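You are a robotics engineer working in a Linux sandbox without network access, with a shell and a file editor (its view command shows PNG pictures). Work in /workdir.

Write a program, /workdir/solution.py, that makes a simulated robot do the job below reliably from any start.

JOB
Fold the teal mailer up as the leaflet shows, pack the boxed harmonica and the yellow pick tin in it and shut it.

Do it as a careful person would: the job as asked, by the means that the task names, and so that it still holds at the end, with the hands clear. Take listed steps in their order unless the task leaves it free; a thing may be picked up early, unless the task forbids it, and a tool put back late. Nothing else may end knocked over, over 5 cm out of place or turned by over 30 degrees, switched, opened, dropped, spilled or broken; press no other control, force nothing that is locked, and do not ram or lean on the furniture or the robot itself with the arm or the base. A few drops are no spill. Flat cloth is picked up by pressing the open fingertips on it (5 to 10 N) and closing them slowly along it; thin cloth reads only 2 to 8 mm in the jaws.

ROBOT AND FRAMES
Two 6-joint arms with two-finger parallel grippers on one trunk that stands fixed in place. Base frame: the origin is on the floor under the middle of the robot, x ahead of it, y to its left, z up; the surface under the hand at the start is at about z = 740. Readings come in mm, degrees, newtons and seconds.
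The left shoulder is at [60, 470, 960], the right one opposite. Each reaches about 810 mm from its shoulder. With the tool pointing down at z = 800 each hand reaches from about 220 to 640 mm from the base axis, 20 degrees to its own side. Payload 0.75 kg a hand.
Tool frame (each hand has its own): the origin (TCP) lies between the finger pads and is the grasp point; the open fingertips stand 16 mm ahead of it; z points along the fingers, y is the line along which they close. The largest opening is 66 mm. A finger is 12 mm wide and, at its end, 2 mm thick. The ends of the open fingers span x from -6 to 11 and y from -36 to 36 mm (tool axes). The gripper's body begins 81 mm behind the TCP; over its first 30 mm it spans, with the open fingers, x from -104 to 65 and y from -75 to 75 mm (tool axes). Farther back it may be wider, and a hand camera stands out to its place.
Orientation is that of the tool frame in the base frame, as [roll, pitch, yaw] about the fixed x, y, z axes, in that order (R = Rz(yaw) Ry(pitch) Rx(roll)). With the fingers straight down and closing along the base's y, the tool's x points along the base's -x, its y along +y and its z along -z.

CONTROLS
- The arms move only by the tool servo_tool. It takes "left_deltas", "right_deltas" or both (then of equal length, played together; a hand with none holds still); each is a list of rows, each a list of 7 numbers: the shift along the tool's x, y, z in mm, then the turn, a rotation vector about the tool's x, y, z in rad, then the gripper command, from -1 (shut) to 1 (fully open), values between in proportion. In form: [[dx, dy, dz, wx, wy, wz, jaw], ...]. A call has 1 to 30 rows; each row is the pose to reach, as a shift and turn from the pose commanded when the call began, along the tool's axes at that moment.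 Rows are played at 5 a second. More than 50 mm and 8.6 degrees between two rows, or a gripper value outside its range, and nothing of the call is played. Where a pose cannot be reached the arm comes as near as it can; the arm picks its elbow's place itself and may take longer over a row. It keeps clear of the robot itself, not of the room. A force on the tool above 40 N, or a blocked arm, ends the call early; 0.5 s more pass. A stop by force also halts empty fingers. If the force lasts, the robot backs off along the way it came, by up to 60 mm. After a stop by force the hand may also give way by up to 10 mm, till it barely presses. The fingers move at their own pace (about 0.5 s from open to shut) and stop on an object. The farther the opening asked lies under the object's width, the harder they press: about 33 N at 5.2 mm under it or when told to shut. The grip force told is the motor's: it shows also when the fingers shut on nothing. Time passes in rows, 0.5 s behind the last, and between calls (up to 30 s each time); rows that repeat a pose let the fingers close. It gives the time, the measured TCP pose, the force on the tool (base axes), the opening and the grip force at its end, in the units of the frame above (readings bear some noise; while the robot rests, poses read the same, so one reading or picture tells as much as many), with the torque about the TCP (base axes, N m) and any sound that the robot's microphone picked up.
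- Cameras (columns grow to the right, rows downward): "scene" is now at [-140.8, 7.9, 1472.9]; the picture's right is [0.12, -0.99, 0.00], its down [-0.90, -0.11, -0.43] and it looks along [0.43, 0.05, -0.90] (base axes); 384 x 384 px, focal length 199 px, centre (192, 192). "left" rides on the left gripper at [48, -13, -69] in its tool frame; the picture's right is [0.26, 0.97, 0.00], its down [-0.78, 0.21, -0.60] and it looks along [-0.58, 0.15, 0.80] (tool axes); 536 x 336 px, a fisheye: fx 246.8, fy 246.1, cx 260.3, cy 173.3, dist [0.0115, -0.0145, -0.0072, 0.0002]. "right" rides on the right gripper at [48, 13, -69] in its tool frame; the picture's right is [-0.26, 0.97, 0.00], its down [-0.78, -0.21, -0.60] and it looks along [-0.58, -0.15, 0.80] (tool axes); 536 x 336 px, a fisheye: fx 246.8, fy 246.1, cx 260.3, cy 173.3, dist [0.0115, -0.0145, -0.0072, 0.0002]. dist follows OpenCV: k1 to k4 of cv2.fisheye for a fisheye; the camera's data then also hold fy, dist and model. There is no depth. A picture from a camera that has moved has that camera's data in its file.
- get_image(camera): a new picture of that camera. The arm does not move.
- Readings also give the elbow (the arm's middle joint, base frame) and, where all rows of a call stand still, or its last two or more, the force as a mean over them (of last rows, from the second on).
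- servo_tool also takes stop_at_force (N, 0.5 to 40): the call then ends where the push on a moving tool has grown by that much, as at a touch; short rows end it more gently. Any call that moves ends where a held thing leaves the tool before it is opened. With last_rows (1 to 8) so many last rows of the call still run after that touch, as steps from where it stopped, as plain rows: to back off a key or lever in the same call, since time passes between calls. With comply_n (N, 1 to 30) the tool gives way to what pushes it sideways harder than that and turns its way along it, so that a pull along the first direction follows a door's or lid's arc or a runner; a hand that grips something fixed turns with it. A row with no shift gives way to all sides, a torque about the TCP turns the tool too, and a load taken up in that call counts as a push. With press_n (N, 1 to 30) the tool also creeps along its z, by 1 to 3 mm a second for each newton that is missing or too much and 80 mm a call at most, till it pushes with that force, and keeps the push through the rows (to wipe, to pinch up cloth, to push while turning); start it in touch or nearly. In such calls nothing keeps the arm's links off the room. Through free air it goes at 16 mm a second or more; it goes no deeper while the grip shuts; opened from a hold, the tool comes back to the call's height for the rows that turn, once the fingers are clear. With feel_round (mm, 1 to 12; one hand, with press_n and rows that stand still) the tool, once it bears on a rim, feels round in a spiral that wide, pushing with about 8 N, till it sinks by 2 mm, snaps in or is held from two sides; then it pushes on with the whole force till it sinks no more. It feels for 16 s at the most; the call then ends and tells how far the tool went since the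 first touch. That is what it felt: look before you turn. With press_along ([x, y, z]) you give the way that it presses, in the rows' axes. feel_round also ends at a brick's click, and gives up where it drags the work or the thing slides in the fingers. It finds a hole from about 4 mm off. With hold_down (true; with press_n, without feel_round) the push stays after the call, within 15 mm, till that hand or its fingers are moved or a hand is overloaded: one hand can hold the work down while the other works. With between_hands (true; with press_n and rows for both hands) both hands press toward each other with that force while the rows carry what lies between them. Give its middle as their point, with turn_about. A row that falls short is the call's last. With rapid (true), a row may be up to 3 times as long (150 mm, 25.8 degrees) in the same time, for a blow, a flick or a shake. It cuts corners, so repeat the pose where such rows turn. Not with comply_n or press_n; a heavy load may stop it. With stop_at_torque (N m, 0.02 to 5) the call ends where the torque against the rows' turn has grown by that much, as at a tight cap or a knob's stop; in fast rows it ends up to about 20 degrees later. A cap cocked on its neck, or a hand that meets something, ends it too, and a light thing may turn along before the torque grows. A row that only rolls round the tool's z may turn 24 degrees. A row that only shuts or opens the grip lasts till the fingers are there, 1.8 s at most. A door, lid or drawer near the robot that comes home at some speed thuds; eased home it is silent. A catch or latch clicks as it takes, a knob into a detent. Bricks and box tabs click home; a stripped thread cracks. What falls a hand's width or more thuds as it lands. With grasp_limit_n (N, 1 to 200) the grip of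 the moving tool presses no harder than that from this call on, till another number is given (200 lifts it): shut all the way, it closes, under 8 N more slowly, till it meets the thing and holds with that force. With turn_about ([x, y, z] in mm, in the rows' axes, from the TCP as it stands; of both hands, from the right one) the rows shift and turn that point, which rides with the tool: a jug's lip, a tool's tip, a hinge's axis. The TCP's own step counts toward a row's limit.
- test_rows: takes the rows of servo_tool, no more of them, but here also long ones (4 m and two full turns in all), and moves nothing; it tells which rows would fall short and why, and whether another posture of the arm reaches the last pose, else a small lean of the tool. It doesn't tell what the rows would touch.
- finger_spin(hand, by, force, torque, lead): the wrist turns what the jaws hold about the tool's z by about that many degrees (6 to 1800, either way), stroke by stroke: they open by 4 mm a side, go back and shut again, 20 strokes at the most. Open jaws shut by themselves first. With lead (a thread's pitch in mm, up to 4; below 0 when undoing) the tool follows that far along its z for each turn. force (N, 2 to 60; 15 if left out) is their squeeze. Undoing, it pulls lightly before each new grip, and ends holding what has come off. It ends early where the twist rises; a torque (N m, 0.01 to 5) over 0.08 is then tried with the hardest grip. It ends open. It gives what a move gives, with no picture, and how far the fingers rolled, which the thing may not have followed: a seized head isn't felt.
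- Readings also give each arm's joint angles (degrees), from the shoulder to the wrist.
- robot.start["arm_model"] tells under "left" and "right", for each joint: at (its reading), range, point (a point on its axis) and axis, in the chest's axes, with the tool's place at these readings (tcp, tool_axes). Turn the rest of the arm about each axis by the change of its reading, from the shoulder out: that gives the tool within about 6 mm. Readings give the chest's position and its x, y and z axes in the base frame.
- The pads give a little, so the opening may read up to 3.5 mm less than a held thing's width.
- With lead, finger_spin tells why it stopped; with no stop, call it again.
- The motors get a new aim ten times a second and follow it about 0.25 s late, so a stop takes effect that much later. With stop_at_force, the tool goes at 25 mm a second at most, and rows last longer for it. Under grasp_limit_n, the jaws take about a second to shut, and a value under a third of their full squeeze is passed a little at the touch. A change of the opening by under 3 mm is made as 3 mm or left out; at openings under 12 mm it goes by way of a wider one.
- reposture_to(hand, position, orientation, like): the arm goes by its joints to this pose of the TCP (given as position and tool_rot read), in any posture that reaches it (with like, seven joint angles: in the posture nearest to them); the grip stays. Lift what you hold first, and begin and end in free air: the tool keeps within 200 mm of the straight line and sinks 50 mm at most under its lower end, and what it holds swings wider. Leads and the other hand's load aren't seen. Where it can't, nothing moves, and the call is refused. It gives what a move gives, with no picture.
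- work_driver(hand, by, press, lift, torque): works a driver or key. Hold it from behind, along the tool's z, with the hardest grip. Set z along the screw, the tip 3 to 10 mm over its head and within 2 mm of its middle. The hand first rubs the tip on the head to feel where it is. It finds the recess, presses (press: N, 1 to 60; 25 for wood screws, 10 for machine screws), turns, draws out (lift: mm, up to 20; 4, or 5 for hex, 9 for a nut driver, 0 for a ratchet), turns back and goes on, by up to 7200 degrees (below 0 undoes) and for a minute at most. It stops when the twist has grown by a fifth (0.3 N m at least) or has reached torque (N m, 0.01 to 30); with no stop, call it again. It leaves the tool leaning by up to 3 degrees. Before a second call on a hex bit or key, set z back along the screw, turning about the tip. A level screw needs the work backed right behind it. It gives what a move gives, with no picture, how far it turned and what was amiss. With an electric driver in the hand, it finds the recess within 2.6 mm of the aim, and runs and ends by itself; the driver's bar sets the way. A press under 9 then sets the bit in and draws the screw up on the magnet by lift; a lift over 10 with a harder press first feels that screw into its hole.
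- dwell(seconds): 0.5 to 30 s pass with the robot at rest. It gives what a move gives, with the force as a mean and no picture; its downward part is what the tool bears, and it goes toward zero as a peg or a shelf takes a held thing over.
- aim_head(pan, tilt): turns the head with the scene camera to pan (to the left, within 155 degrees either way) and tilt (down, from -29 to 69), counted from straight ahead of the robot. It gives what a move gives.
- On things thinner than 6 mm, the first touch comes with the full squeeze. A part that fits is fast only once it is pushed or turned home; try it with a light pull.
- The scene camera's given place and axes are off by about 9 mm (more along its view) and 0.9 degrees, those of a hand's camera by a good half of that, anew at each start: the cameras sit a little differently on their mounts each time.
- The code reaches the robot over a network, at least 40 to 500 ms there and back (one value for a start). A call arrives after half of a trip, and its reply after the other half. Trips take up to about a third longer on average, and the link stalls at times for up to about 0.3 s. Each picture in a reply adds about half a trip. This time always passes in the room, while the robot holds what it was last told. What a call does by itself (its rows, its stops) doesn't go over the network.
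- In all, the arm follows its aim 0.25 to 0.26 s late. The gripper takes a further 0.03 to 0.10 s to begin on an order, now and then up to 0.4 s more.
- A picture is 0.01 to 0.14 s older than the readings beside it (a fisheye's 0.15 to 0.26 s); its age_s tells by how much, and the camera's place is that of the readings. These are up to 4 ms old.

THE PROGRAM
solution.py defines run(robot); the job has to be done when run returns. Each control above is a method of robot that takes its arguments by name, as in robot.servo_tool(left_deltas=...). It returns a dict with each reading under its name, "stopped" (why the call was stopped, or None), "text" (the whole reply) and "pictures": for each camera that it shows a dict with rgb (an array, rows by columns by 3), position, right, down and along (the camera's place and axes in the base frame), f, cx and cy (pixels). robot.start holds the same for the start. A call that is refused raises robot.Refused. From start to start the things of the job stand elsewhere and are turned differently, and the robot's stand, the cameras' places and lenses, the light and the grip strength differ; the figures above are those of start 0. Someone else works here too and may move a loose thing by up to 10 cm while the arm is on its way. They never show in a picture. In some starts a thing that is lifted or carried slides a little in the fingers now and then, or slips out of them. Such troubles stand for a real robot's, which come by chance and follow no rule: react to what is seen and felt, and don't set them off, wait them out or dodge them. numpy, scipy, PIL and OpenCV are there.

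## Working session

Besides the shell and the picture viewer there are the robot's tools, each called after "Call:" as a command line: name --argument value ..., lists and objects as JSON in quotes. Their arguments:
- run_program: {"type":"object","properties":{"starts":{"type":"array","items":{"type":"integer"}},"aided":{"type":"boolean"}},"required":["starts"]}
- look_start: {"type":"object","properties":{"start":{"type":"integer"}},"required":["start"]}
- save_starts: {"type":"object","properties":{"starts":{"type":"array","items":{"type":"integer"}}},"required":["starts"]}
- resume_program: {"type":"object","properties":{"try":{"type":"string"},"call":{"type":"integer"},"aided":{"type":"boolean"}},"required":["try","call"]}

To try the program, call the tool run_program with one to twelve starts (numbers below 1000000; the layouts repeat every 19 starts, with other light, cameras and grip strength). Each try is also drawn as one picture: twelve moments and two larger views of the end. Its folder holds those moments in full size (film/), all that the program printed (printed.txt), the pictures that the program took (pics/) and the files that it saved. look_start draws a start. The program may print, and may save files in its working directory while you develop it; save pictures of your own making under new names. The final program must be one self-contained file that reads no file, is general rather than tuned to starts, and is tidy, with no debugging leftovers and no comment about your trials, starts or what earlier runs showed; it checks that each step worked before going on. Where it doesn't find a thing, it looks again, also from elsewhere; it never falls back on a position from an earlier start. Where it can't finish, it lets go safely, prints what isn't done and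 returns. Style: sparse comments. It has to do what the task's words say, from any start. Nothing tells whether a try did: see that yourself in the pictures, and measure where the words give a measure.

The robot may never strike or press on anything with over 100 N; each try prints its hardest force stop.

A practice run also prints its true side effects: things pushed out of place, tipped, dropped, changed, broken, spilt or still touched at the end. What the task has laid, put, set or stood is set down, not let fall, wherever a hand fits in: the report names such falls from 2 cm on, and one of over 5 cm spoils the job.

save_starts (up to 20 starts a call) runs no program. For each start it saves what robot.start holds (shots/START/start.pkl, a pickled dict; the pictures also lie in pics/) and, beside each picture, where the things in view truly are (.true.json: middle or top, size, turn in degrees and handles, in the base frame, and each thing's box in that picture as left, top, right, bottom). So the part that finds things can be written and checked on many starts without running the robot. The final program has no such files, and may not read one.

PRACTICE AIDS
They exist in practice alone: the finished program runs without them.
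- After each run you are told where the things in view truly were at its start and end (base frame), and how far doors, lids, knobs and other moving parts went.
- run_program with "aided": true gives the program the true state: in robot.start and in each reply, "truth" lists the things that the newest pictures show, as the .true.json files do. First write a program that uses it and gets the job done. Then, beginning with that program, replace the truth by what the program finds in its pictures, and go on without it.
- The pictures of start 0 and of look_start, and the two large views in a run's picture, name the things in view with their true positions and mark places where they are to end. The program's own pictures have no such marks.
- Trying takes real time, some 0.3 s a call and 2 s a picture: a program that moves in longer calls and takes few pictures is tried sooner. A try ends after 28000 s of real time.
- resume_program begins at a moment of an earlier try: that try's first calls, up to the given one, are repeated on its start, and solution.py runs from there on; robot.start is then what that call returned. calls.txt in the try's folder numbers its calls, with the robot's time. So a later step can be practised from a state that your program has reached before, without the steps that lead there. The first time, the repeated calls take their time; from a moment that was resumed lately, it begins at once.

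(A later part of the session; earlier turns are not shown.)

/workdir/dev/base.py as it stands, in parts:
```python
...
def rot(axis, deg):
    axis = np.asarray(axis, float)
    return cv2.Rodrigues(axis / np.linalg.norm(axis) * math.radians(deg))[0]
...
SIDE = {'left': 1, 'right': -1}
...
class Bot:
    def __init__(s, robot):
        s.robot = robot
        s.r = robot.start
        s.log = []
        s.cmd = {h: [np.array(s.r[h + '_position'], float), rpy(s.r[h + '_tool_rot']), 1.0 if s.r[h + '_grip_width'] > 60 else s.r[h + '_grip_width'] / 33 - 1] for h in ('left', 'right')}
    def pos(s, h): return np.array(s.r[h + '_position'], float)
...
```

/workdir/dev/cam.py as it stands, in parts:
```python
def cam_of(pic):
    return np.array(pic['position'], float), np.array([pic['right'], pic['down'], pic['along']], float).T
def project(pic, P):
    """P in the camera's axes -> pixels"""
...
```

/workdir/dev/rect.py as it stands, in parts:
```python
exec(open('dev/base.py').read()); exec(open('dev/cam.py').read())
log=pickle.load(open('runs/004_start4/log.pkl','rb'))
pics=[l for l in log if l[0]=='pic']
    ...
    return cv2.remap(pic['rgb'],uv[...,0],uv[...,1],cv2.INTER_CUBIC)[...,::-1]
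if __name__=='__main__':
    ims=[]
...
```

View /workdir/v/m.png

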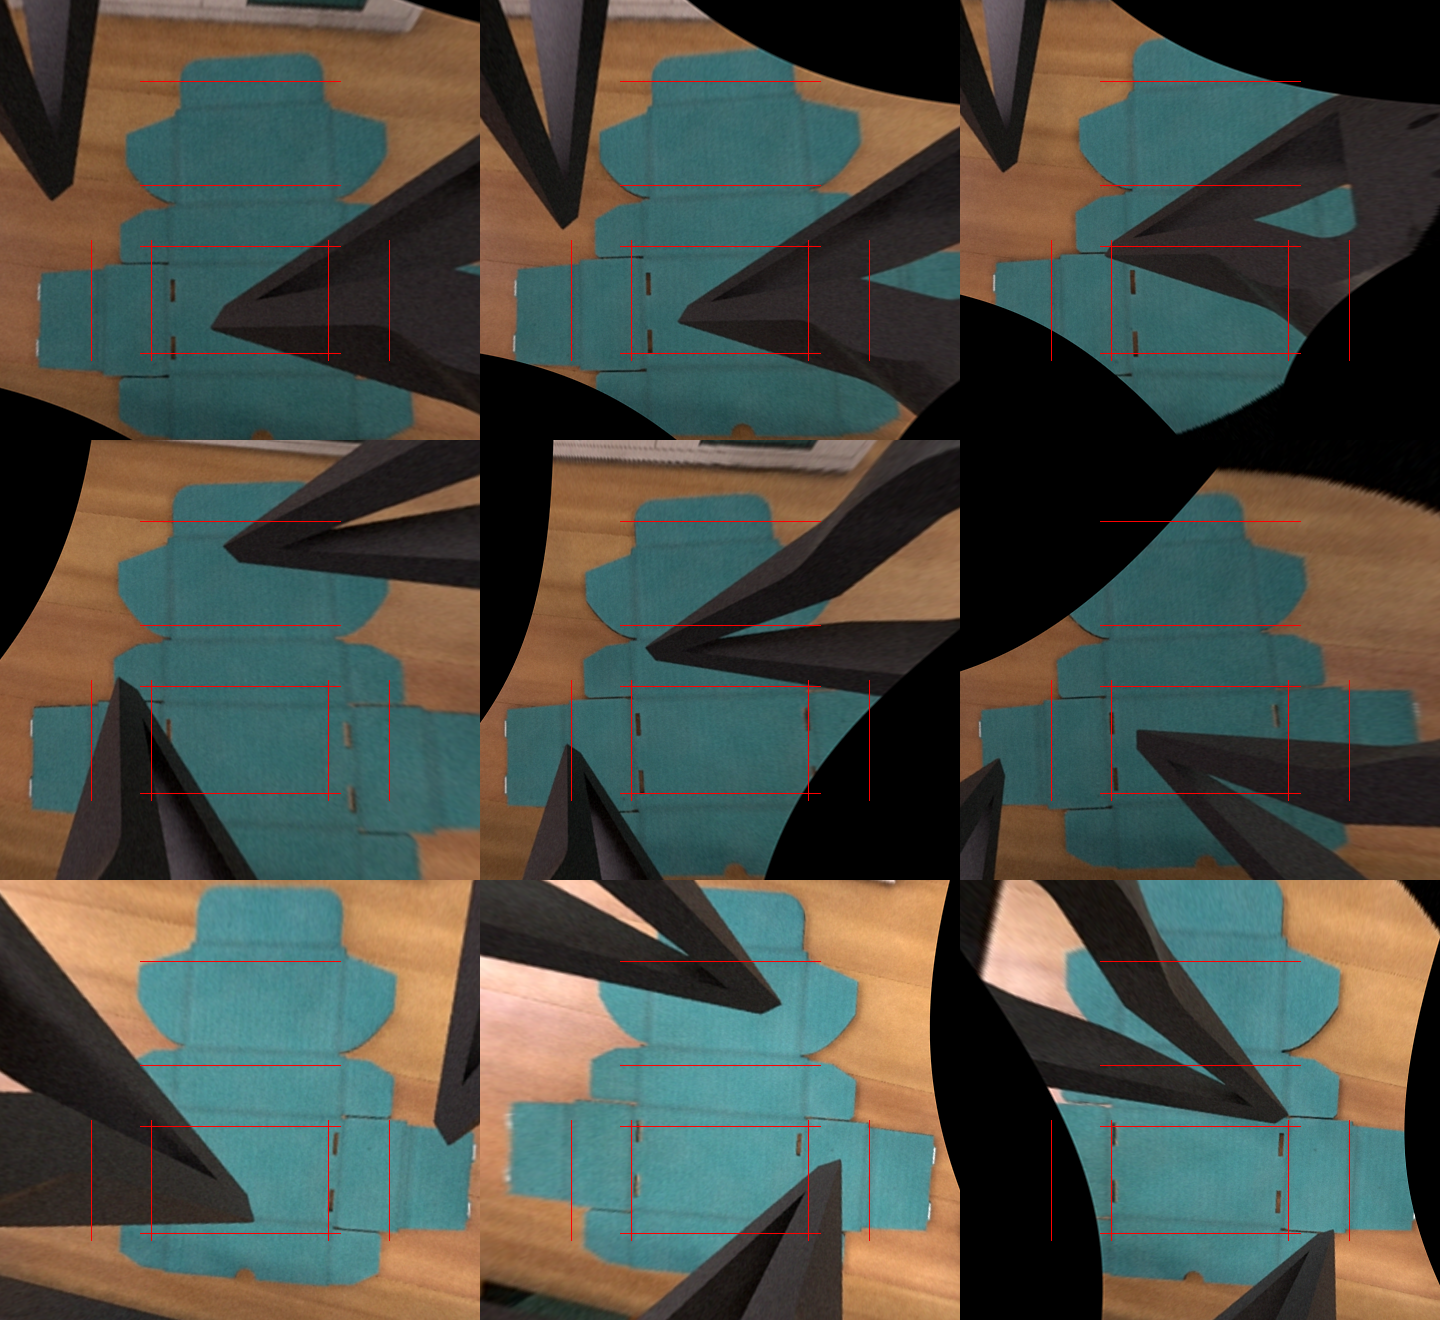

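```bash
cd /workdir && cat > dev/rect2.py <<'E'
exec(open('dev/base.py').read()); exec(open('dev/cam.py').read())
from scipy.optimize import least_squares
from scipy.ndimage import map_coordinates
import sys
log=pickle.load(open('runs/004_start4/log.pkl','rb'))
pics=[l for l in log if l[0]=='pic']
Rb=rot(Z,9); pb=np.array([334,8,740.])
half=[(-114.5,10),(-114.5,110),(-98,134),(-56,134),None,(-53,134),(-53,156),(-49.5,156.3),(-49.5,216),(49.5,216),(49.5,156.3),(53,156),(53,134),None,(56,134),(98,134),(114,110),(114,85),None,(118,82),(128,103),(150,122),(172,129),(198,129),(212,79),None,(220,72),(255,72),(268,66),(273,54),(273,0)]
def samples(half,ds=4):
    P=[];N=[]
    for a,b in zip(half,half[1:]):
        if a is None or b is None: continue
        a=np.array(a,float);b=np.array(b,float);L=np.linalg.norm(b-a);n=max(1,int(L/ds))
        t=(b-a)/L
        for k in range(n):
            p=a+(b-a)*(k+.5)/n
            for s in (1,-1): P.append([p[0],s*p[1],2.5]);N.append([-t[1],s*t[0],0])
    return np.array(P),np.array(N)
def tealness(rgb):
    f=cv2.GaussianBlur(rgb.astype(np.float32),(0,0),0.7)
    return ((f[...,1]+f[...,2])/2-f[...,0])/(f.sum(2)+40)
def fit(pic,c,R,P,N,sched=(45,30,20,12,8,5,4,3)):
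    T=tealness(pic['rgb'])
    for w in sched:
        Pq=P.copy(); Pq[((c-P)*N).sum(1)>0,2]=1.2
        uv=project(pic,(Pq-c)@R); t=project(pic,(Pq+np.cross(Z,N)-c)@R)-uv; n2=project(pic,(Pq+N-c)@R)-uv
        n=np.stack([t[:,1],-t[:,0]],1); n/=np.linalg.norm(n,axis=1)[:,None]; n*=np.sign((n*n2).sum(1))[:,None]
        s=np.arange(-w-3,w+3.01,.5)
        S=uv[:,None]+n[:,None]*s[None,:,None]
        v=map_coordinates(T,[S[...,1],S[...,0]],order=1,cval=0)
        a,b=v[:,:-12],v[:,12:]
        g=(v[:,4:-8]-v[:,8:-4])*((a>0.06)&(b<-0.06))
        k=g.argmax(1); ok=g.max(1)>0.05
        tgt=uv+n*s[6:-6][k][:,None]
        if ok.sum()<20: return c,R,0,9
        def res(x):
            return ((project(pic,(Pq[ok]-c-x[:3])@(cv2.Rodrigues(x[3:]/300)[0]@R))-tgt[ok])*n[ok]).sum(1)
        x=least_squares(lambda x:np.r_[res(x),x*0.1],np.zeros(6),loss='soft_l1',f_scale=max(w/8,.5)).x
        e=res(x); c=c+x[:3];R=cv2.Rodrigues(x[3:]/300)[0]@R
    return c,R,ok.sum(),np.median(abs(e))
if __name__=='__main__':
  P,N=samples(half)
  s=3
  u,v=np.meshgrid(np.arange(-240,240,1/s),np.arange(290,-130,-1/s))
  G=np.stack([v,-u,u*0+2.5],-1)
  acc=0;wt=0
  out=[]
  for i in range(3,21):
    p=pics[i][2]; c,R=cam_of(p); c0=(c-pb)@Rb; R0=Rb.T@R
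    c,R,n,e=fit(p,c0,R0,P,N)
    h=pics[i][1]; r=pics[i][3]
    tp=(np.array(r[h+'_position'])-pb)@Rb; tt=c+R@R0.T@(tp-c0)
    print(i,h,n,round(e,2),'dcam',(c-c0).round(1),'rot',np.degrees(cv2.Rodrigues(R@R0.T)[0].ravel()).round(1),'dtcp',(tt-tp).round(1))
    out.append((i,c,R))
    if e>0.7 or n<60: continue
    uv=project(p,(G-c)@R).astype(np.float32)
    im=cv2.remap(p['rgb'].astype(np.float32),uv[...,0],uv[...,1],cv2.INTER_CUBIC)
    T=abs(tealness(p['rgb']))>0.05
    T=cv2.morphologyEx(T.astype(np.uint8),cv2.MORPH_CLOSE,np.ones((11,11)))
    T=cv2.erode(cv2.morphologyEx(T,cv2.MORPH_OPEN,np.ones((11,11))),np.ones((7,7)))
    m=cv2.remap(T.astype(np.float32),uv[...,0],uv[...,1],cv2.INTER_LINEAR)
    d=np.linalg.norm(G-c,axis=-1); w=m*(c[2]/d**3*1e4)**3
    acc=acc+im*w[...,None]*(0.8 if h=='right' else 1.1);wt=wt+w
  pickle.dump(out,open('v/poses.pkl','wb'))
  acc=acc+acc[:,::-1];wt=wt+wt[:,::-1]
  im=np.clip(acc/(wt[...,None]+1e-12)*1.3,0,255).astype(np.uint8)[...,::-1].copy()
  im=im[:,:780].copy()
  for x in range(-120,290,20): cv2.line(im,(0,(290-x)*s),(25,(290-x)*s),(255,255,255),1); cv2.putText(im,str(x),(28,(290-x)*s+4),0,.4,(255,255,255))
  for y in range(0,240,20): cv2.line(im,((240-y)*s,0),((240-y)*s,20),(255,255,255),1); cv2.putText(im,str(y),((240-y)*s-10,32),0,.4,(255,255,255))
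  im2=im.copy()
  for p in P: cv2.circle(im2,(int((240-p[1])*s),int((290-p[0])*s)),1,(0,0,255),-1)
  cv2.imwrite('v/m.png',np.hstack([im,im2]))
E
python3 dev/rect2.py
```

```text
3 left 224 0.51 dcam [-1.3 -6.2 -6.1] rot [ 4.4 -3.6  0.4] dtcp [ 3.5  0.2 -3.5]
4 left 304 0.49 dcam [-1.2 -3.8 -2.7] rot [ 3.6 -4.2 -0.1] dtcp [ 4.6  1.1 -0.6]
5 left 266 0.5 dcam [-1.7 -1.8 -3.4] rot [ 3.3 -4.2 -1.2] dtcp [ 4.1  2.3 -1.4]
6 left 103 0.88 dcam [-2.1 -2.3 -1.6] rot [ 3.9 -3.6 -1.1] dtcp [3.1 2.8 0.1]
7 left 103 0.98 dcam [-1.8 -2.5 -1.4] rot [ 3.8 -3.5 -1. ] dtcp [3.3 2.6 0.3]
8 left 276 0.51 dcam [ 3.3 -5.4  3.4] rot [ 3.1 -3.2 -0.5] dtcp [ 7.4 -1.1  1.1]
9 left 194 0.5 dcam [ 2.3 -7.4  5.3] rot [ 2.1 -4.  -2. ] dtcp [ 7.2 -4.4  4.4]
10 left 247 0.51 dcam [ 2.3 -9.2  5.6] rot [ 1.3 -3.4 -2.4] dtcp [ 6.6 -6.8  4.3]
11 left 296 0.49 dcam [ 4.4 -1.5  2.6] rot [ 2.9 -2.7 -2.2] dtcp [ 6.1  2.8 -0.4]
12 right 234 0.48 dcam [ 5.  -6.8  2.8] rot [1.6 1.  4. ] dtcp [ 1.6 -2.2  3. ]
13 right 296 0.5 dcam [ 3.8 -6.2  3.6] rot [2.8 2.3 4.2] dtcp [ 0.7 -0.5  2.5]
14 right 259 0.5 dcam [ 1.  -4.4  1.9] rot [2.5 1.6 3.9] dtcp [-1.2  0.8  1.2]
15 right 259 0.5 dcam [ 0.8 -4.4  1.7] rot [2.5 1.5 3.9] dtcp [-1.3  0.8  1. ]
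16 right 259 0.52 dcam [ 0.9 -4.8  1.8] rot [2.5 1.6 3.9] dtcp [-1.2  0.5  1. ]
17 right 298 0.5 dcam [ 6.8 -2.1 -2.3] rot [1.  1.9 4.4] dtcp [ 1.5 -1.1 -1.5]
18 right 193 0.49 dcam [ 4.4 -2.3 -1.8] rot [0.2 2.5 3.6] dtcp [-0.6 -2.  -1.8]
19 right 204 0.51 dcam [ 3.3 -1.3 -2. ] rot [-0.6  1.7  3.4] dtcp [-0.2 -3.  -1.8]
20 right 292 0.5 dcam [ 4.5 -2.7  0.2] rot [1.1 0.7 3.9] dtcp [ 0.3 -1.8  1.2]
```

View /workdir/v/m.png

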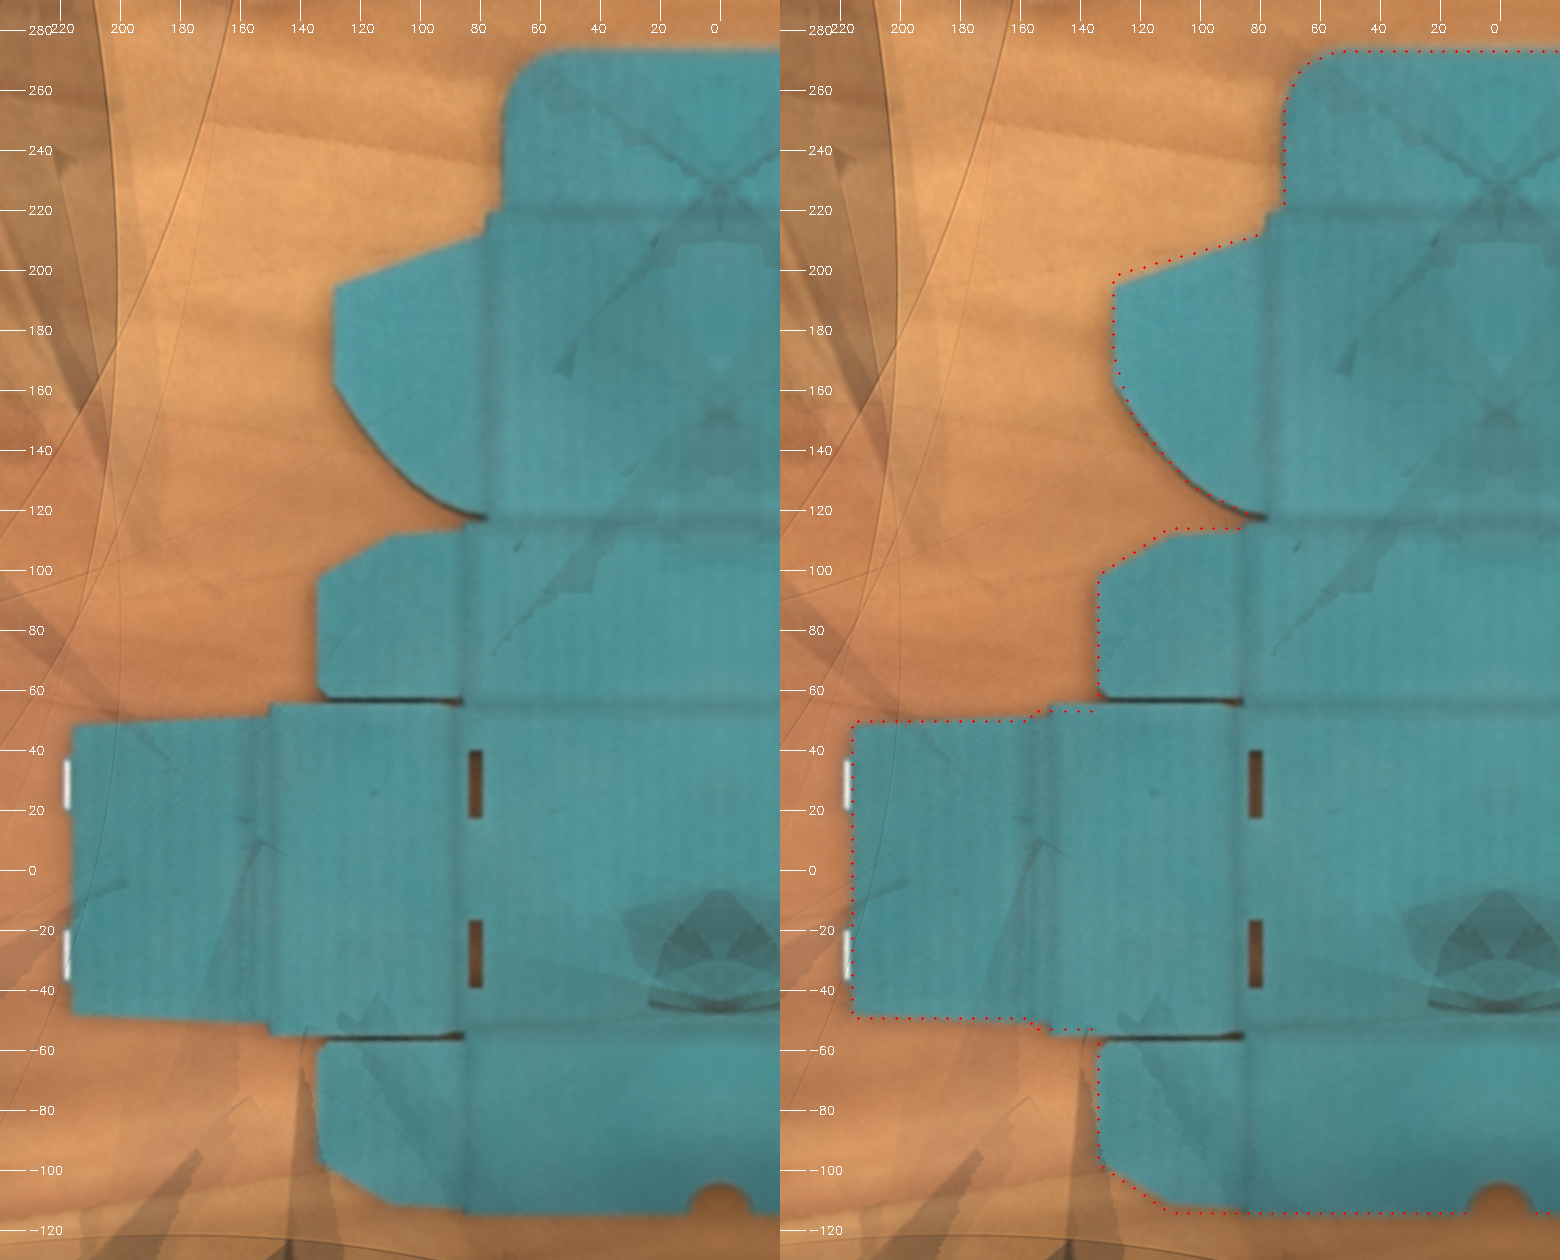

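```bash
cd /workdir && python3 -c "
import cv2, numpy as np
P='runs/004_start4/pics/'
a=cv2.imread(P+'019_left.png').astype(np.float32)/255
a=(a**0.6*255).astype(np.uint8)
a=cv2.resize(a,None,fx=2.8,fy=2.8,interpolation=cv2.INTER_CUBIC)
for x in range(0,536,50): cv2.putText(a,str(x),(int(x*2.8),12),0,.45,(0,255,255)); cv2.line(a,(int(x*2.8),0),(int(x*2.8),20),(0,255,255))
for y in range(0,336,50): cv2.putText(a,str(y),(0,int(y*2.8)),0,.45,(0,255,255)); cv2.line(a,(0,int(y*2.8)),(20,int(y*2.8)),(0,255,255))
cv2.imwrite('v/m.png',a)
ims=[cv2.imread(P+f)[::-1,::-1][0:210,150:380] for f in ['049_right.png','055_right.png']]
ims=[(cv2.resize((i/255.)**0.5,None,fx=3.3,fy=3.3,interpolation=cv2.INTER_CUBIC).clip(0,1)*255).astype(np.uint8) for i in ims]
cv2.imwrite('v/l.png',np.hstack(ims))
import pickle
for i in range(0,19,3):
    s=pickle.load(open(f'shots/{i}/start.pkl','rb'))
    from scipy.spatial.transform import Rotation as Rot
    for h in ['left','right']:
        p=s['pictures'][h]; R=Rot.from_euler('xyz',s[h+'_tool_rot'],degrees=True).as_matrix()
        print(h,((p['position']-s[h+'_position'])@R).round(1),(p['right']@R).round(3),(p['along']@R).round(3),p['f'],p['fy'],p['cx'],p['cy'],p['dist'],s[h+'_grip_width'])
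"
```

```text
left [ 47.9 -12.  -68.7] [ 0.256  0.967 -0.001] [-0.577  0.154  0.802] 246.8 246.1 260.3 173.3 [ 0.0115 -0.0145 -0.0072  0.0002] 66.1
right [ 46.6  13.1 -68.6] [-0.255  0.967 -0.001] [-0.577 -0.152  0.803] 246.8 246.1 260.3 173.3 [ 0.0115 -0.0145 -0.0072  0.0002] 66.1
left [ 47.5 -12.3 -68.3] [ 0.257  0.966 -0.   ] [-0.577  0.154  0.803] 246.8 246.1 260.3 173.3 [ 0.0115 -0.0145 -0.0072  0.0002] 65.9
right [ 46.8  12.1 -68.7] [-0.255  0.967  0.001] [-0.578 -0.153  0.802] 246.8 246.1 260.3 173.3 [ 0.0115 -0.0145 -0.0072  0.0002] 65.9
left [ 48.1 -12.8 -69. ] [ 0.255  0.967 -0.001] [-0.576  0.153  0.803] 246.8 246.1 260.3 173.3 [ 0.0115 -0.0145 -0.0072  0.0002] 65.9
right [ 48.5  13.2 -69.2] [-0.256  0.967  0.   ] [-0.576 -0.153  0.803] 246.8 246.1 260.3 173.3 [ 0.0115 -0.0145 -0.0072  0.0002] 65.9
left [ 48.2 -12.7 -68.8] [0.257 0.967 0.   ] [-0.576  0.153  0.803] 246.8 246.1 260.3 173.3 [ 0.0115 -0.0145 -0.0072  0.0002] 65.9
right [ 48.3  13.6 -69. ] [-0.256  0.967  0.   ] [-0.576 -0.152  0.803] 246.8 246.1 260.3 173.3 [ 0.0115 -0.0145 -0.0072  0.0002] 65.9
left [ 48.4 -12.7 -68.6] [ 0.257  0.966 -0.001] [-0.577  0.154  0.802] 246.8 246.1 260.3 173.3 [ 0.0115 -0.0145 -0.0072  0.0002] 66.0
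right [ 47.9  13.7 -69.1] [-0.256  0.967 -0.001] [-0.576 -0.152  0.803] 246.8 246.1 260.3 173.3 [ 0.0115 -0.0145 -0.0072  0.0002] 66.0
left [ 47.5 -12.6 -68.9] [0.255 0.967 0.   ] [-0.578  0.152  0.802] 246.8 246.1 260.3 173.3 [ 0.0115 -0.0145 -0.0072  0.0002] 66.0
right [ 48.6  12.4 -68.1] [-0.256  0.966 -0.001] [-0.578 -0.152  0.802] 246.8 246.1 260.3 173.3 [ 0.0115 -0.0145 -0.0072  0.0002] 66.0
left [ 48.1 -13.2 -68.8] [ 0.256  0.967 -0.001] [-0.577  0.154  0.802] 246.8 246.1 260.3 173.3 [ 0.0115 -0.0145 -0.0072  0.0002] 65.9
right [ 48.5  12.9 -68.7] [-0.255  0.967  0.   ] [-0.577 -0.152  0.803] 246.8 246.1 260.3 173.3 [ 0.0115 -0.0145 -0.0072  0.0002] 65.9
```

View /workdir/v/m.png

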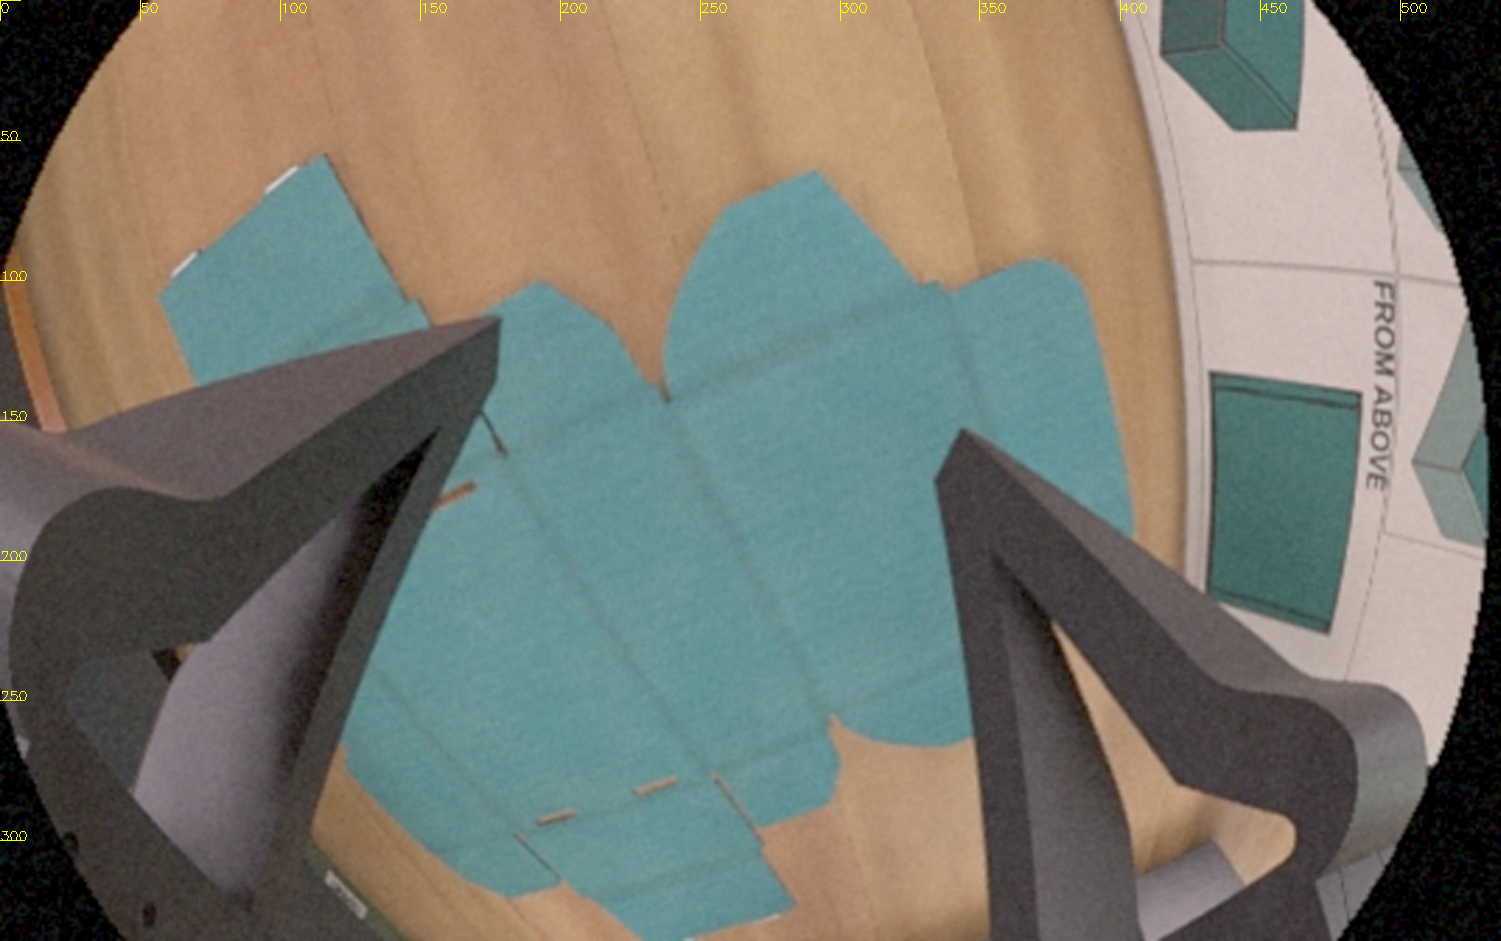

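View /workdir/v/l.png

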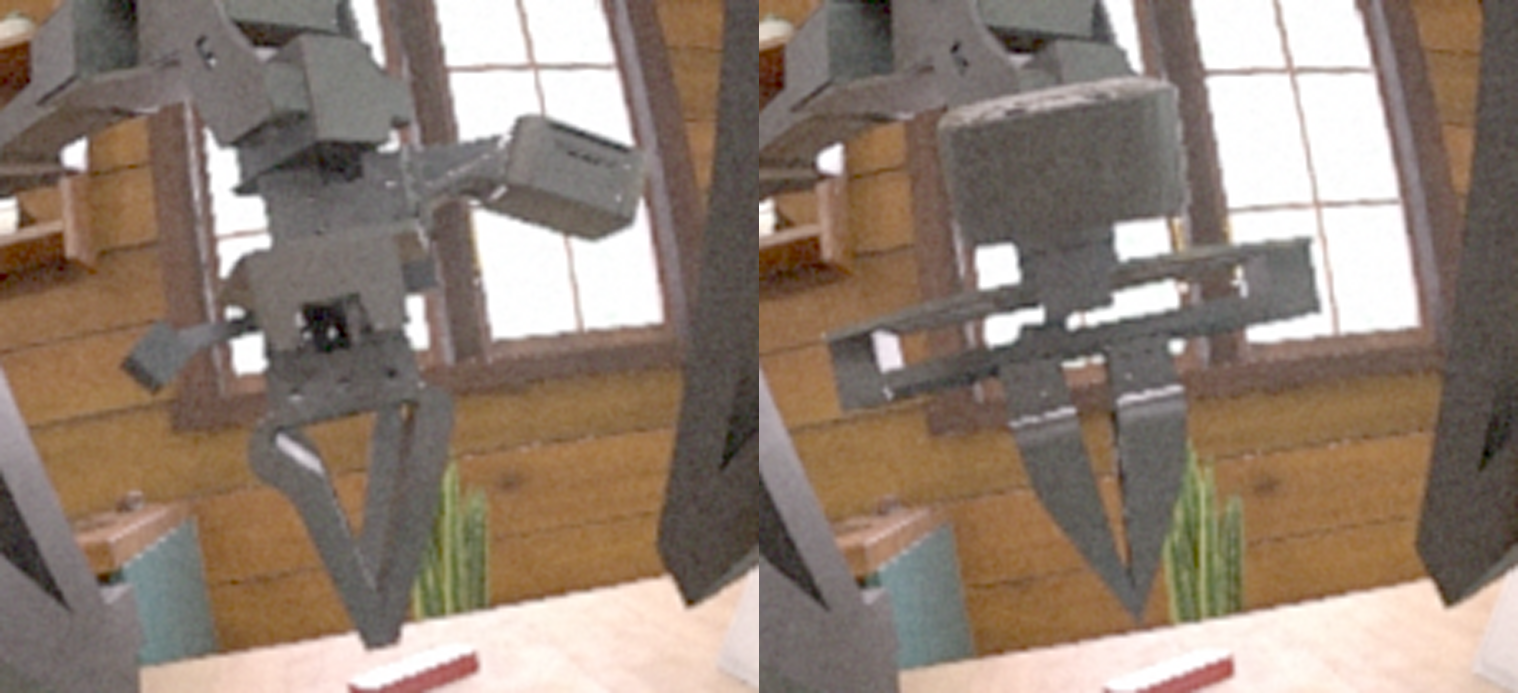

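```bash
cd /workdir && python3 -c "
import cv2, numpy as np, pickle
rows=[]
for h in ['left','right']:
  acc=[]
  for i in range(19):
    s=pickle.load(open(f'shots/{i}/start.pkl','rb'))
    acc.append(s['pictures'][h]['rgb'][...,::-1])
  a=np.array(acc).astype(np.float32)
  rows.append(np.hstack([(a.mean(0)/255)**.6*255, (a.max(0)/255)**.6*255]))
cv2.imwrite('v/m.png',cv2.resize(np.vstack(rows).astype(np.uint8),None,fx=1.4,fy=1.4))
"
```

```text
(no output)
```

View /workdir/v/m.png

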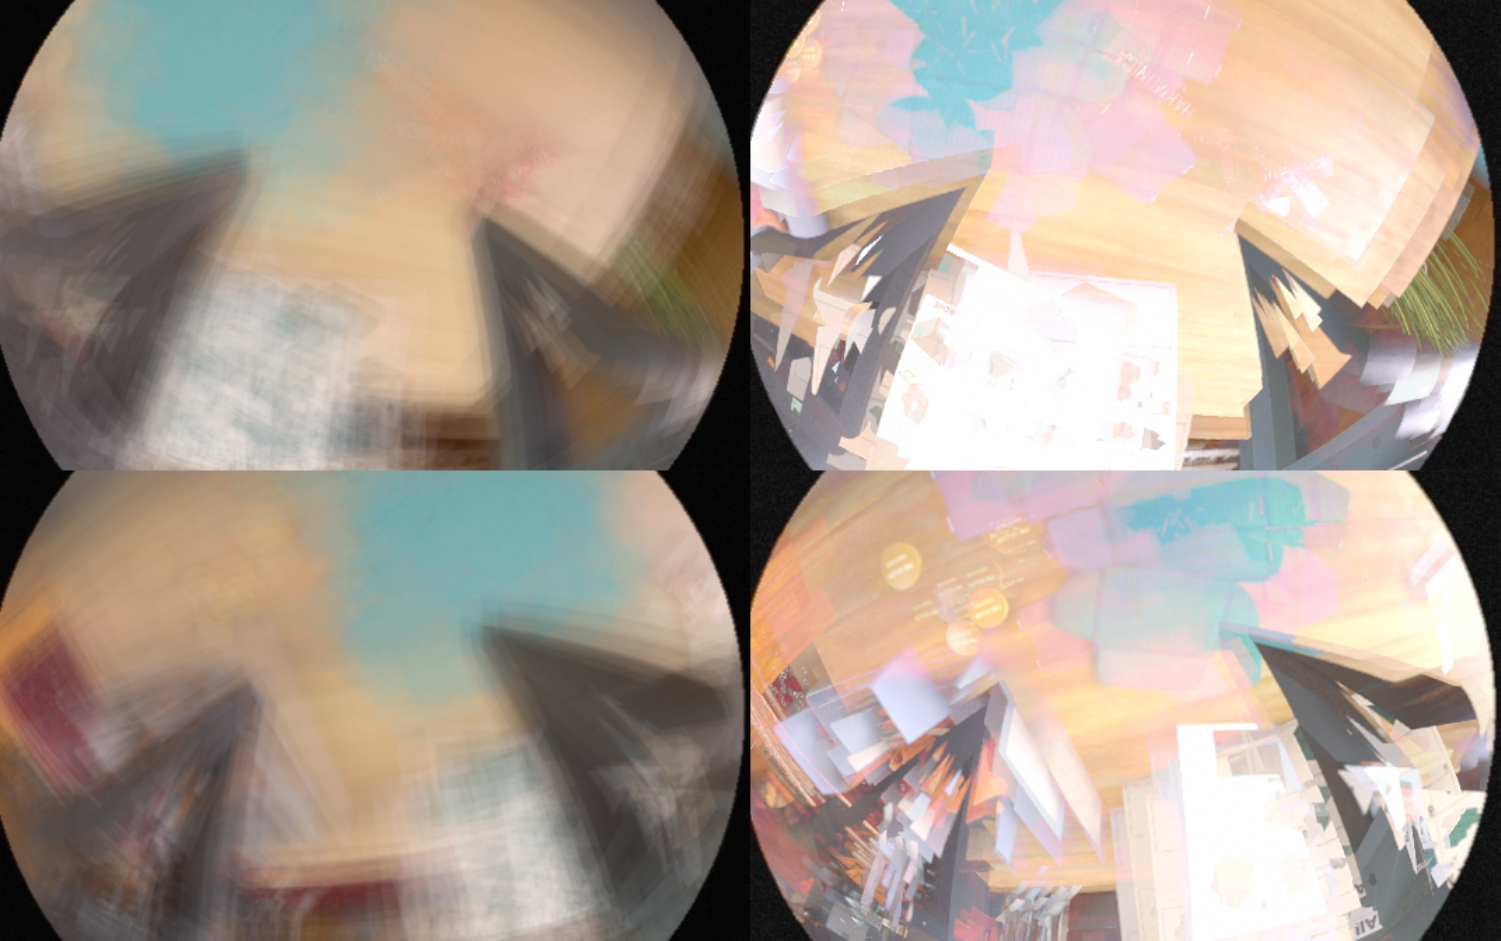

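```bash
cd /workdir && cat > dev/fing.py <<'E'
exec(open('dev/base.py').read()); exec(open('dev/cam.py').read())
from scipy.optimize import least_squares
from scipy.ndimage import map_coordinates
from scipy.sparse import lil_matrix
def mount(h):
    s=SIDE[h]
    r=np.array([0.256*s,0.9667,0]); a=np.array([-0.5768,0.1528*s,0.8025]); r/=np.linalg.norm(r); a-=r*(a@r); a/=np.linalg.norm(a)
    return np.array([48,-13*s,-69.]),np.array([r,np.cross(a,r),a]).T
def model(m,w):
    xa,xb,zt,e,t,a1,b1,a2,b2=m
    P=[];T=[];I=[]
    for s in (1,-1):
        y=w/2+e
        for k in np.linspace(2,50,17): P.append([xb-a1*k,s*(y+b1*k),zt-k]);T.append([-a1,s*b1,-1]);I.append([1,0,0])
        for k in np.linspace(2,30,15): P.append([xa+a2*k,s*(y+t+b2*k),zt-k]);T.append([a2,s*b2,-1]);I.append([-1,0,0])
        for k in np.linspace(.2,.8,8): P.append([xb+(xa-xb)*k,s*y,zt]);T.append([1,0,0]);I.append([0,0,-1])
    return np.array(P),np.array(T),np.array(I,float)
def pose(h,x):
    c,R=mount(h); return c+x[:3],cv2.Rodrigues(x[3:]/400)[0]@R
def meas(pic,h,x,m,w,rng):
    c,R=pose(h,x); P,T,I=model(m,w)
    V=cv2.GaussianBlur(np.log(pic['rgb'].max(2).astype(np.float32)+30),(0,0),.7)
    V=cv2.GaussianBlur(pic['rgb'].max(2).astype(np.float32),(0,0),.7)
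    uv=project(pic,(P-c)@R); t=project(pic,(P+.1*T-c)@R)-uv; n2=uv-project(pic,(P+.1*I-c)@R)
    n=np.stack([t[:,1],-t[:,0]],1); n/=np.linalg.norm(n,axis=1)[:,None]; n*=np.sign((n*n2).sum(1))[:,None]
    if rng>10:
        off=np.zeros_like(uv)
        for half in (slice(0,40),slice(40,80)):
            g=np.stack(np.meshgrid(np.arange(-25,26),np.arange(-25,26)),-1).reshape(-1,1,2)
            f=lambda d:map_coordinates(V,(uv[half]+g+d*n[half]).transpose(2,0,1)[::-1],order=1,mode='nearest')
            sc=np.clip(np.log((f(2)+20)/(f(-2)+20)),-.3,.5).sum(1)
            off[half]=g[sc.argmax(),0]
        uv=uv+off; rng=5
    s=np.arange(-rng-1,rng+1.01,.25)
    S=uv[:,None]+n[:,None]*s[None,:,None]
    v=map_coordinates(V,[S[...,1],S[...,0]],order=1,mode='nearest')
    g=v[:,8:]-v[:,:-8]; k=g.argmax(1); ok=(g.max(1)>20)&(k>0)&(k<g.shape[1]-1)
    return uv+n*s[4:-4][k][:,None],n,ok
if __name__=='__main__':
  D=[]
  for i in range(19):
    s=pickle.load(open(f'shots/{i}/start.pkl','rb'))
    for h in SIDE: D.append((s['pictures'][h],h))
  m=np.array([6,-6,15.5,0,.5,.3,.12,.45,.45]); xs=np.zeros((len(D),6))
  for it,rng in enumerate([20,20,20,5,3,3]):
    M=[meas(p,h,x,m,66,rng) for (p,h),x in zip(D,xs)]
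    def res(v):
        P=model(v[:9],66)[0]; out=[]
        for j,((p,h),(t,n,ok)) in enumerate(zip(D,M)):
            x=v[9+6*j:15+6*j]; c,R=pose(h,x)
            out+= [((project(p,(P-c)@R)-t)*n).sum(1)*ok, x*0.12]
        return np.concatenate(out)
    S=lil_matrix((86*len(D),9+6*len(D))); S[:,:9]=1
    for j in range(len(D)): S[86*j:86*j+86,9+6*j:15+6*j]=1
    r=least_squares(res,np.r_[m,xs.ravel()],jac_sparsity=S,loss='soft_l1',f_scale=.5,max_nfev=40,x_scale='jac')
    m=r.x[:9]; xs=r.x[9:].reshape(-1,6); print(m.round(3),np.median(abs(r.fun)),xs.mean(0).round(2),xs.std(0).round(2))
  E=r.fun.reshape(len(D),86)[:,:80]
  for j in range(len(D)): print(j//2,D[j][1],xs[j].round(1),M[j][2].sum(),np.percentile(abs(E[j][M[j][2]]),[50,90]).round(2)) if j<14 else 0
  print(np.median(E,0).round(1))
E
python3 dev/fing.py
```

```text
[ 9.948  0.507 14.746 -0.341 10.177  0.402  0.122  0.231  1.491] 0.15406168748942117 [-0.43 -1.01  0.09 -3.27  1.51 -4.7 ] [ 5.34  3.36  5.32  5.16  6.32 10.4 ]
[ 8.134  1.304 11.639 -0.691  3.671  0.38   0.109  0.177  2.293] 0.15774204072860765 [-0.46 -0.11  1.12 -2.32 -0.12 -1.14] [ 5.32  6.29  7.34  9.78  4.01 21.12]
[ 7.621  0.412 13.37   0.45   0.352  0.305  0.07   0.302  1.153] 0.14962515151764566 [ 0.21  0.07  1.58 -3.16 -0.58 -1.34] [ 5.52  8.07  8.46 12.67  4.51 28.87]
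[11.173  1.242 12.221 -0.236 -5.163  0.369  0.104  0.094  1.279] 0.14798125583733404 [-0.2   0.37  1.46 -1.93 -0.11 -0.32] [ 5.52  6.08  7.87  7.95  3.15 19.66]
[17.556  9.373 -1.544 -5.843  1.381  0.346  0.095  0.206  0.385] 0.11726633840132963 [-0.22  0.48  0.75 -1.45 -0.12  0.41] [ 4.42  4.92  6.34  6.03  2.85 13.45]
[20.476 13.439 -8.53  -8.699  1.952  0.323  0.082  0.225  0.357] 0.1490123525788361 [-0.24  0.42  0.62 -1.74 -0.18  0.42] [ 3.72  5.26  5.78  6.38  2.8  13.04]
0 left [ 4.8  0.6 -6.3  4.6 -1.5  1.4] 75 [0.16 0.4 ]
0 right [ 6.8 -4.5 -9.2 -3.9  0.8 -0.8] 71 [0.13 0.4 ]
1 left [ 3.7  2.  -2.8  2.4  1.8  0.5] 69 [0.17 0.33]
1 right [ -3.8 -10.9  -2.5 -19.8   6.1 -45. ] 57 [0.25 1.11]
2 left [ 7.  -0.4 -8.8  7.1 -1.8 -2.1] 76 [0.14 0.42]
2 right [-2.9 -7.6  0.7  0.6 -1.9 -0.1] 71 [0.17 0.33]
3 left [0.6 4.4 5.3 2.1 0.2 1.4] 70 [0.14 0.36]
3 right [-1.2 -0.8  1.4 -2.2 -3.  -0.4] 74 [0.17 0.46]
4 left [ 2.5  3.8 -0.5  0.5 -0.2 -1.3] 63 [0.18 0.31]
4 right [ 1.9 -4.1 -0.9 -2.4  0.7  0.8] 77 [0.17 0.37]
5 left [-0.5  5.5 -4.   0.4 -3.2  3.5] 80 [0.16 0.39]
5 right [-3.8  2.2  8.7 -4.1  0.1 14.5] 58 [0.26 0.67]
6 left [  1.7  -2.2   7.3   1.7   5.2 -21.9] 65 [0.22 0.44]
6 right [-3.7 -0.5 12.3 -0.3  1.5 16.2] 68 [0.23 0.82]
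[ 0.1  0.1  0.1 -0.   0.1  0.   0.   0.   0.   0.  -0.  -0.   0.   0.
  0.   0.   0.   0.  -0.  -0.1 -0.1 -0.   0.   0.   0.  -0.   0.   0.
  0.   0.   0.   0.  -0.  -0.   0.  -0.  -0.  -0.   0.   0.   0.  -0.1
 -0.  -0.1 -0.   0.   0.  -0.  -0.   0.  -0.  -0.1  0.   0.   0.   0.
  0.   0.   0.   0.   0.   0.   0.  -0.  -0.   0.  -0.  -0.   0.  -0.
  0.   0.   0.   0.   0.   0.   0.   0.   0.   0.1]
```

```bash
cd /workdir && cat > dev/fing2.py <<'E'
src=open('dev/fing.py').read().split("if __name__")[0]; exec(src)
def coarse(pic,h,m,w):
    c,R=mount(h); P,T,I=model(m,w)
    V=np.log(cv2.GaussianBlur(pic['rgb'].max(2).astype(np.float32),(0,0),1)+20)
    uv=project(pic,(P-c)@R); t=project(pic,(P+.1*T-c)@R)-uv; n2=uv-project(pic,(P+.1*I-c)@R)
    n=np.stack([t[:,1],-t[:,0]],1); n/=np.linalg.norm(n,axis=1)[:,None]; n*=np.sign((n*n2).sum(1))[:,None]
    a=np.arange(-10,10.1,.8)
    g=np.stack(np.meshgrid(a,a,a),-1).reshape(-1,1,3)
    uv=project(pic,(P-c-g)@R)
    f=lambda d:map_coordinates(V,(uv+d*n).transpose(2,0,1)[::-1],order=1,mode='nearest')
    sc=np.clip(f(2.5)-f(-2.5),-.3,.5).mean(1)
    return np.r_[g[sc.argmax(),0],0,0,0],sc.max()
D=[]
for i in range(19):
    s=pickle.load(open(f'shots/{i}/start.pkl','rb'))
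    for h in SIDE: D.append((s['pictures'][h],h))
m=np.array([8.5,-1,15.7,0,.3,.38,.12,.22,.4])
C=[coarse(p,h,m,66) for p,h in D]; xs=np.array([c[0] for c in C]); print(np.round([c[1] for c in C],2))
free=[1,4,5,6,7,8]
for it,rng in enumerate([6,4,3,2]):
    M=[meas(p,h,x,m,66,rng) for (p,h),x in zip(D,xs)]
    def res(v):
        mm=m.copy(); mm[free]=v[:6]
        P=model(mm,66)[0]; out=[]
        for j,((p,h),(t,n,ok)) in enumerate(zip(D,M)):
            x=v[6+6*j:12+6*j]; c,R=pose(h,x)
            out+= [((project(p,(P-c)@R)-t)*n).sum(1)*ok, x*[.05,.05,.05,.15,.15,.15]]
        return np.concatenate(out)
    S=lil_matrix((86*len(D),6+6*len(D))); S[:,:6]=1
    for j in range(len(D)): S[86*j:86*j+86,6+6*j:12+6*j]=1
    r=least_squares(res,np.r_[m[free],xs.ravel()],jac_sparsity=S,loss='cauchy',f_scale=.5,max_nfev=60,x_scale='jac')
    m[free]=r.x[:6]; xs=r.x[6:].reshape(-1,6); print(m.round(3),np.median(abs(r.fun)),xs.mean(0).round(2),xs.std(0).round(2))
E=r.fun.reshape(len(D),86)[:,:80]
for j in range(14): print(j//2,D[j][1],xs[j].round(1),M[j][2].sum(),np.percentile(abs(E[j][M[j][2]]),[50,90]).round(2))
print(np.median(E,0).round(1))
E
python3 dev/fing2.py
```

```text
[0.49 0.47 0.48 0.42 0.5  0.48 0.47 0.48 0.44 0.5  0.5  0.43 0.46 0.42
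 0.5  0.46 0.45 0.44 0.43 0.4  0.48 0.49 0.49 0.49 0.47 0.46 0.48 0.43
 0.47 0.48 0.49 0.46 0.46 0.48 0.46 0.46 0.47 0.42]
[ 8.5   -1.19  15.7    0.     1.881  0.379  0.108  0.21   0.418] 0.15907015388000167 [-1.02  0.04 -0.5  -0.4  -0.51  0.39] [4.68 3.21 5.19 1.3  0.8  1.85]
[ 8.5   -1.227 15.7    0.     2.125  0.369  0.104  0.206  0.423] 0.16469569016245805 [-1.    0.01 -0.46 -0.52 -0.37  0.33] [4.67 3.21 5.16 1.5  0.99 1.99]
[ 8.5   -1.241 15.7    0.     2.233  0.366  0.103  0.204  0.425] 0.1725323872097581 [-1.   -0.01 -0.46 -0.62 -0.33  0.31] [4.66 3.21 5.15 1.58 1.18 2.  ]
[ 8.5   -1.23  15.7    0.     2.248  0.365  0.102  0.204  0.426] 0.18847762760743242 [-0.99 -0.03 -0.45 -0.68 -0.3   0.29] [4.66 3.21 5.14 1.65 1.36 1.99]
0 left [ 3.9 -5.2 -5.6 -0.1 -0.7 -0.9] 80 [0.2 0.3]
0 right [ 7.1 -0.3 -9.5 -0.4 -0.2  0.8] 72 [0.21 0.3 ]
1 left [ 2.7 -2.9 -0.8 -1.   1.3 -0.9] 77 [0.21 0.31]
1 right [-7.2  0.9  9.  -1.5 -0.1  2.8] 64 [0.23 0.48]
2 left [ 6.9 -6.8 -8.6  1.8 -1.7 -4.5] 80 [0.23 0.47]
2 right [-6.4 -5.2  3.5  2.1 -1.1  0.8] 79 [0.22 0.45]
3 left [-1.6  0.5 10.1 -0.9  0.  -0. ] 74 [0.07 0.28]
3 right [-4.3  4.6  4.6  1.8 -1.6  1. ] 78 [0.23 0.47]
4 left [ 1.3  0.1  2.1 -0.9 -1.6 -1.5] 68 [0.21 0.34]
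4 right [ 0.3 -0.2  1.6  0.2  0.3  1.9] 79 [0.19 0.43]
5 left [-3.4  2.  -2.9 -2.4 -1.5  2.6] 80 [0.22 0.29]
5 right [-1.8  4.3  0.8 -2.9 -0.7  2.2] 65 [0.22 0.27]
6 left [ 6.9 -2.7 -0.5  2.8  2.1 -3.4] 75 [0.04 0.29]
6 right [-1.9 -0.4  6.8 -0.2  0.2  2.7] 67 [0.18 0.28]
[-0.   0.  -0.   0.  -0.  -0.  -0.   0.  -0.  -0.  -0.   0.   0.   0.
  0.   0.   0.   0.1  0.  -0.  -0.  -0.  -0.  -0.  -0.  -0.  -0.  -0.
 -0.  -0.  -0.   0.  -0.  -0.  -0.  -0.  -0.   0.   0.   0.  -0.   0.
  0.   0.  -0.  -0.   0.   0.   0.   0.   0.   0.   0.   0.  -0.   0.
  0.  -0.   0.  -0.   0.  -0.  -0.  -0.1 -0.   0.   0.  -0.   0.   0.
 -0.  -0.  -0.   0.   0.  -0.  -0.  -0.   0.   0. ]
```

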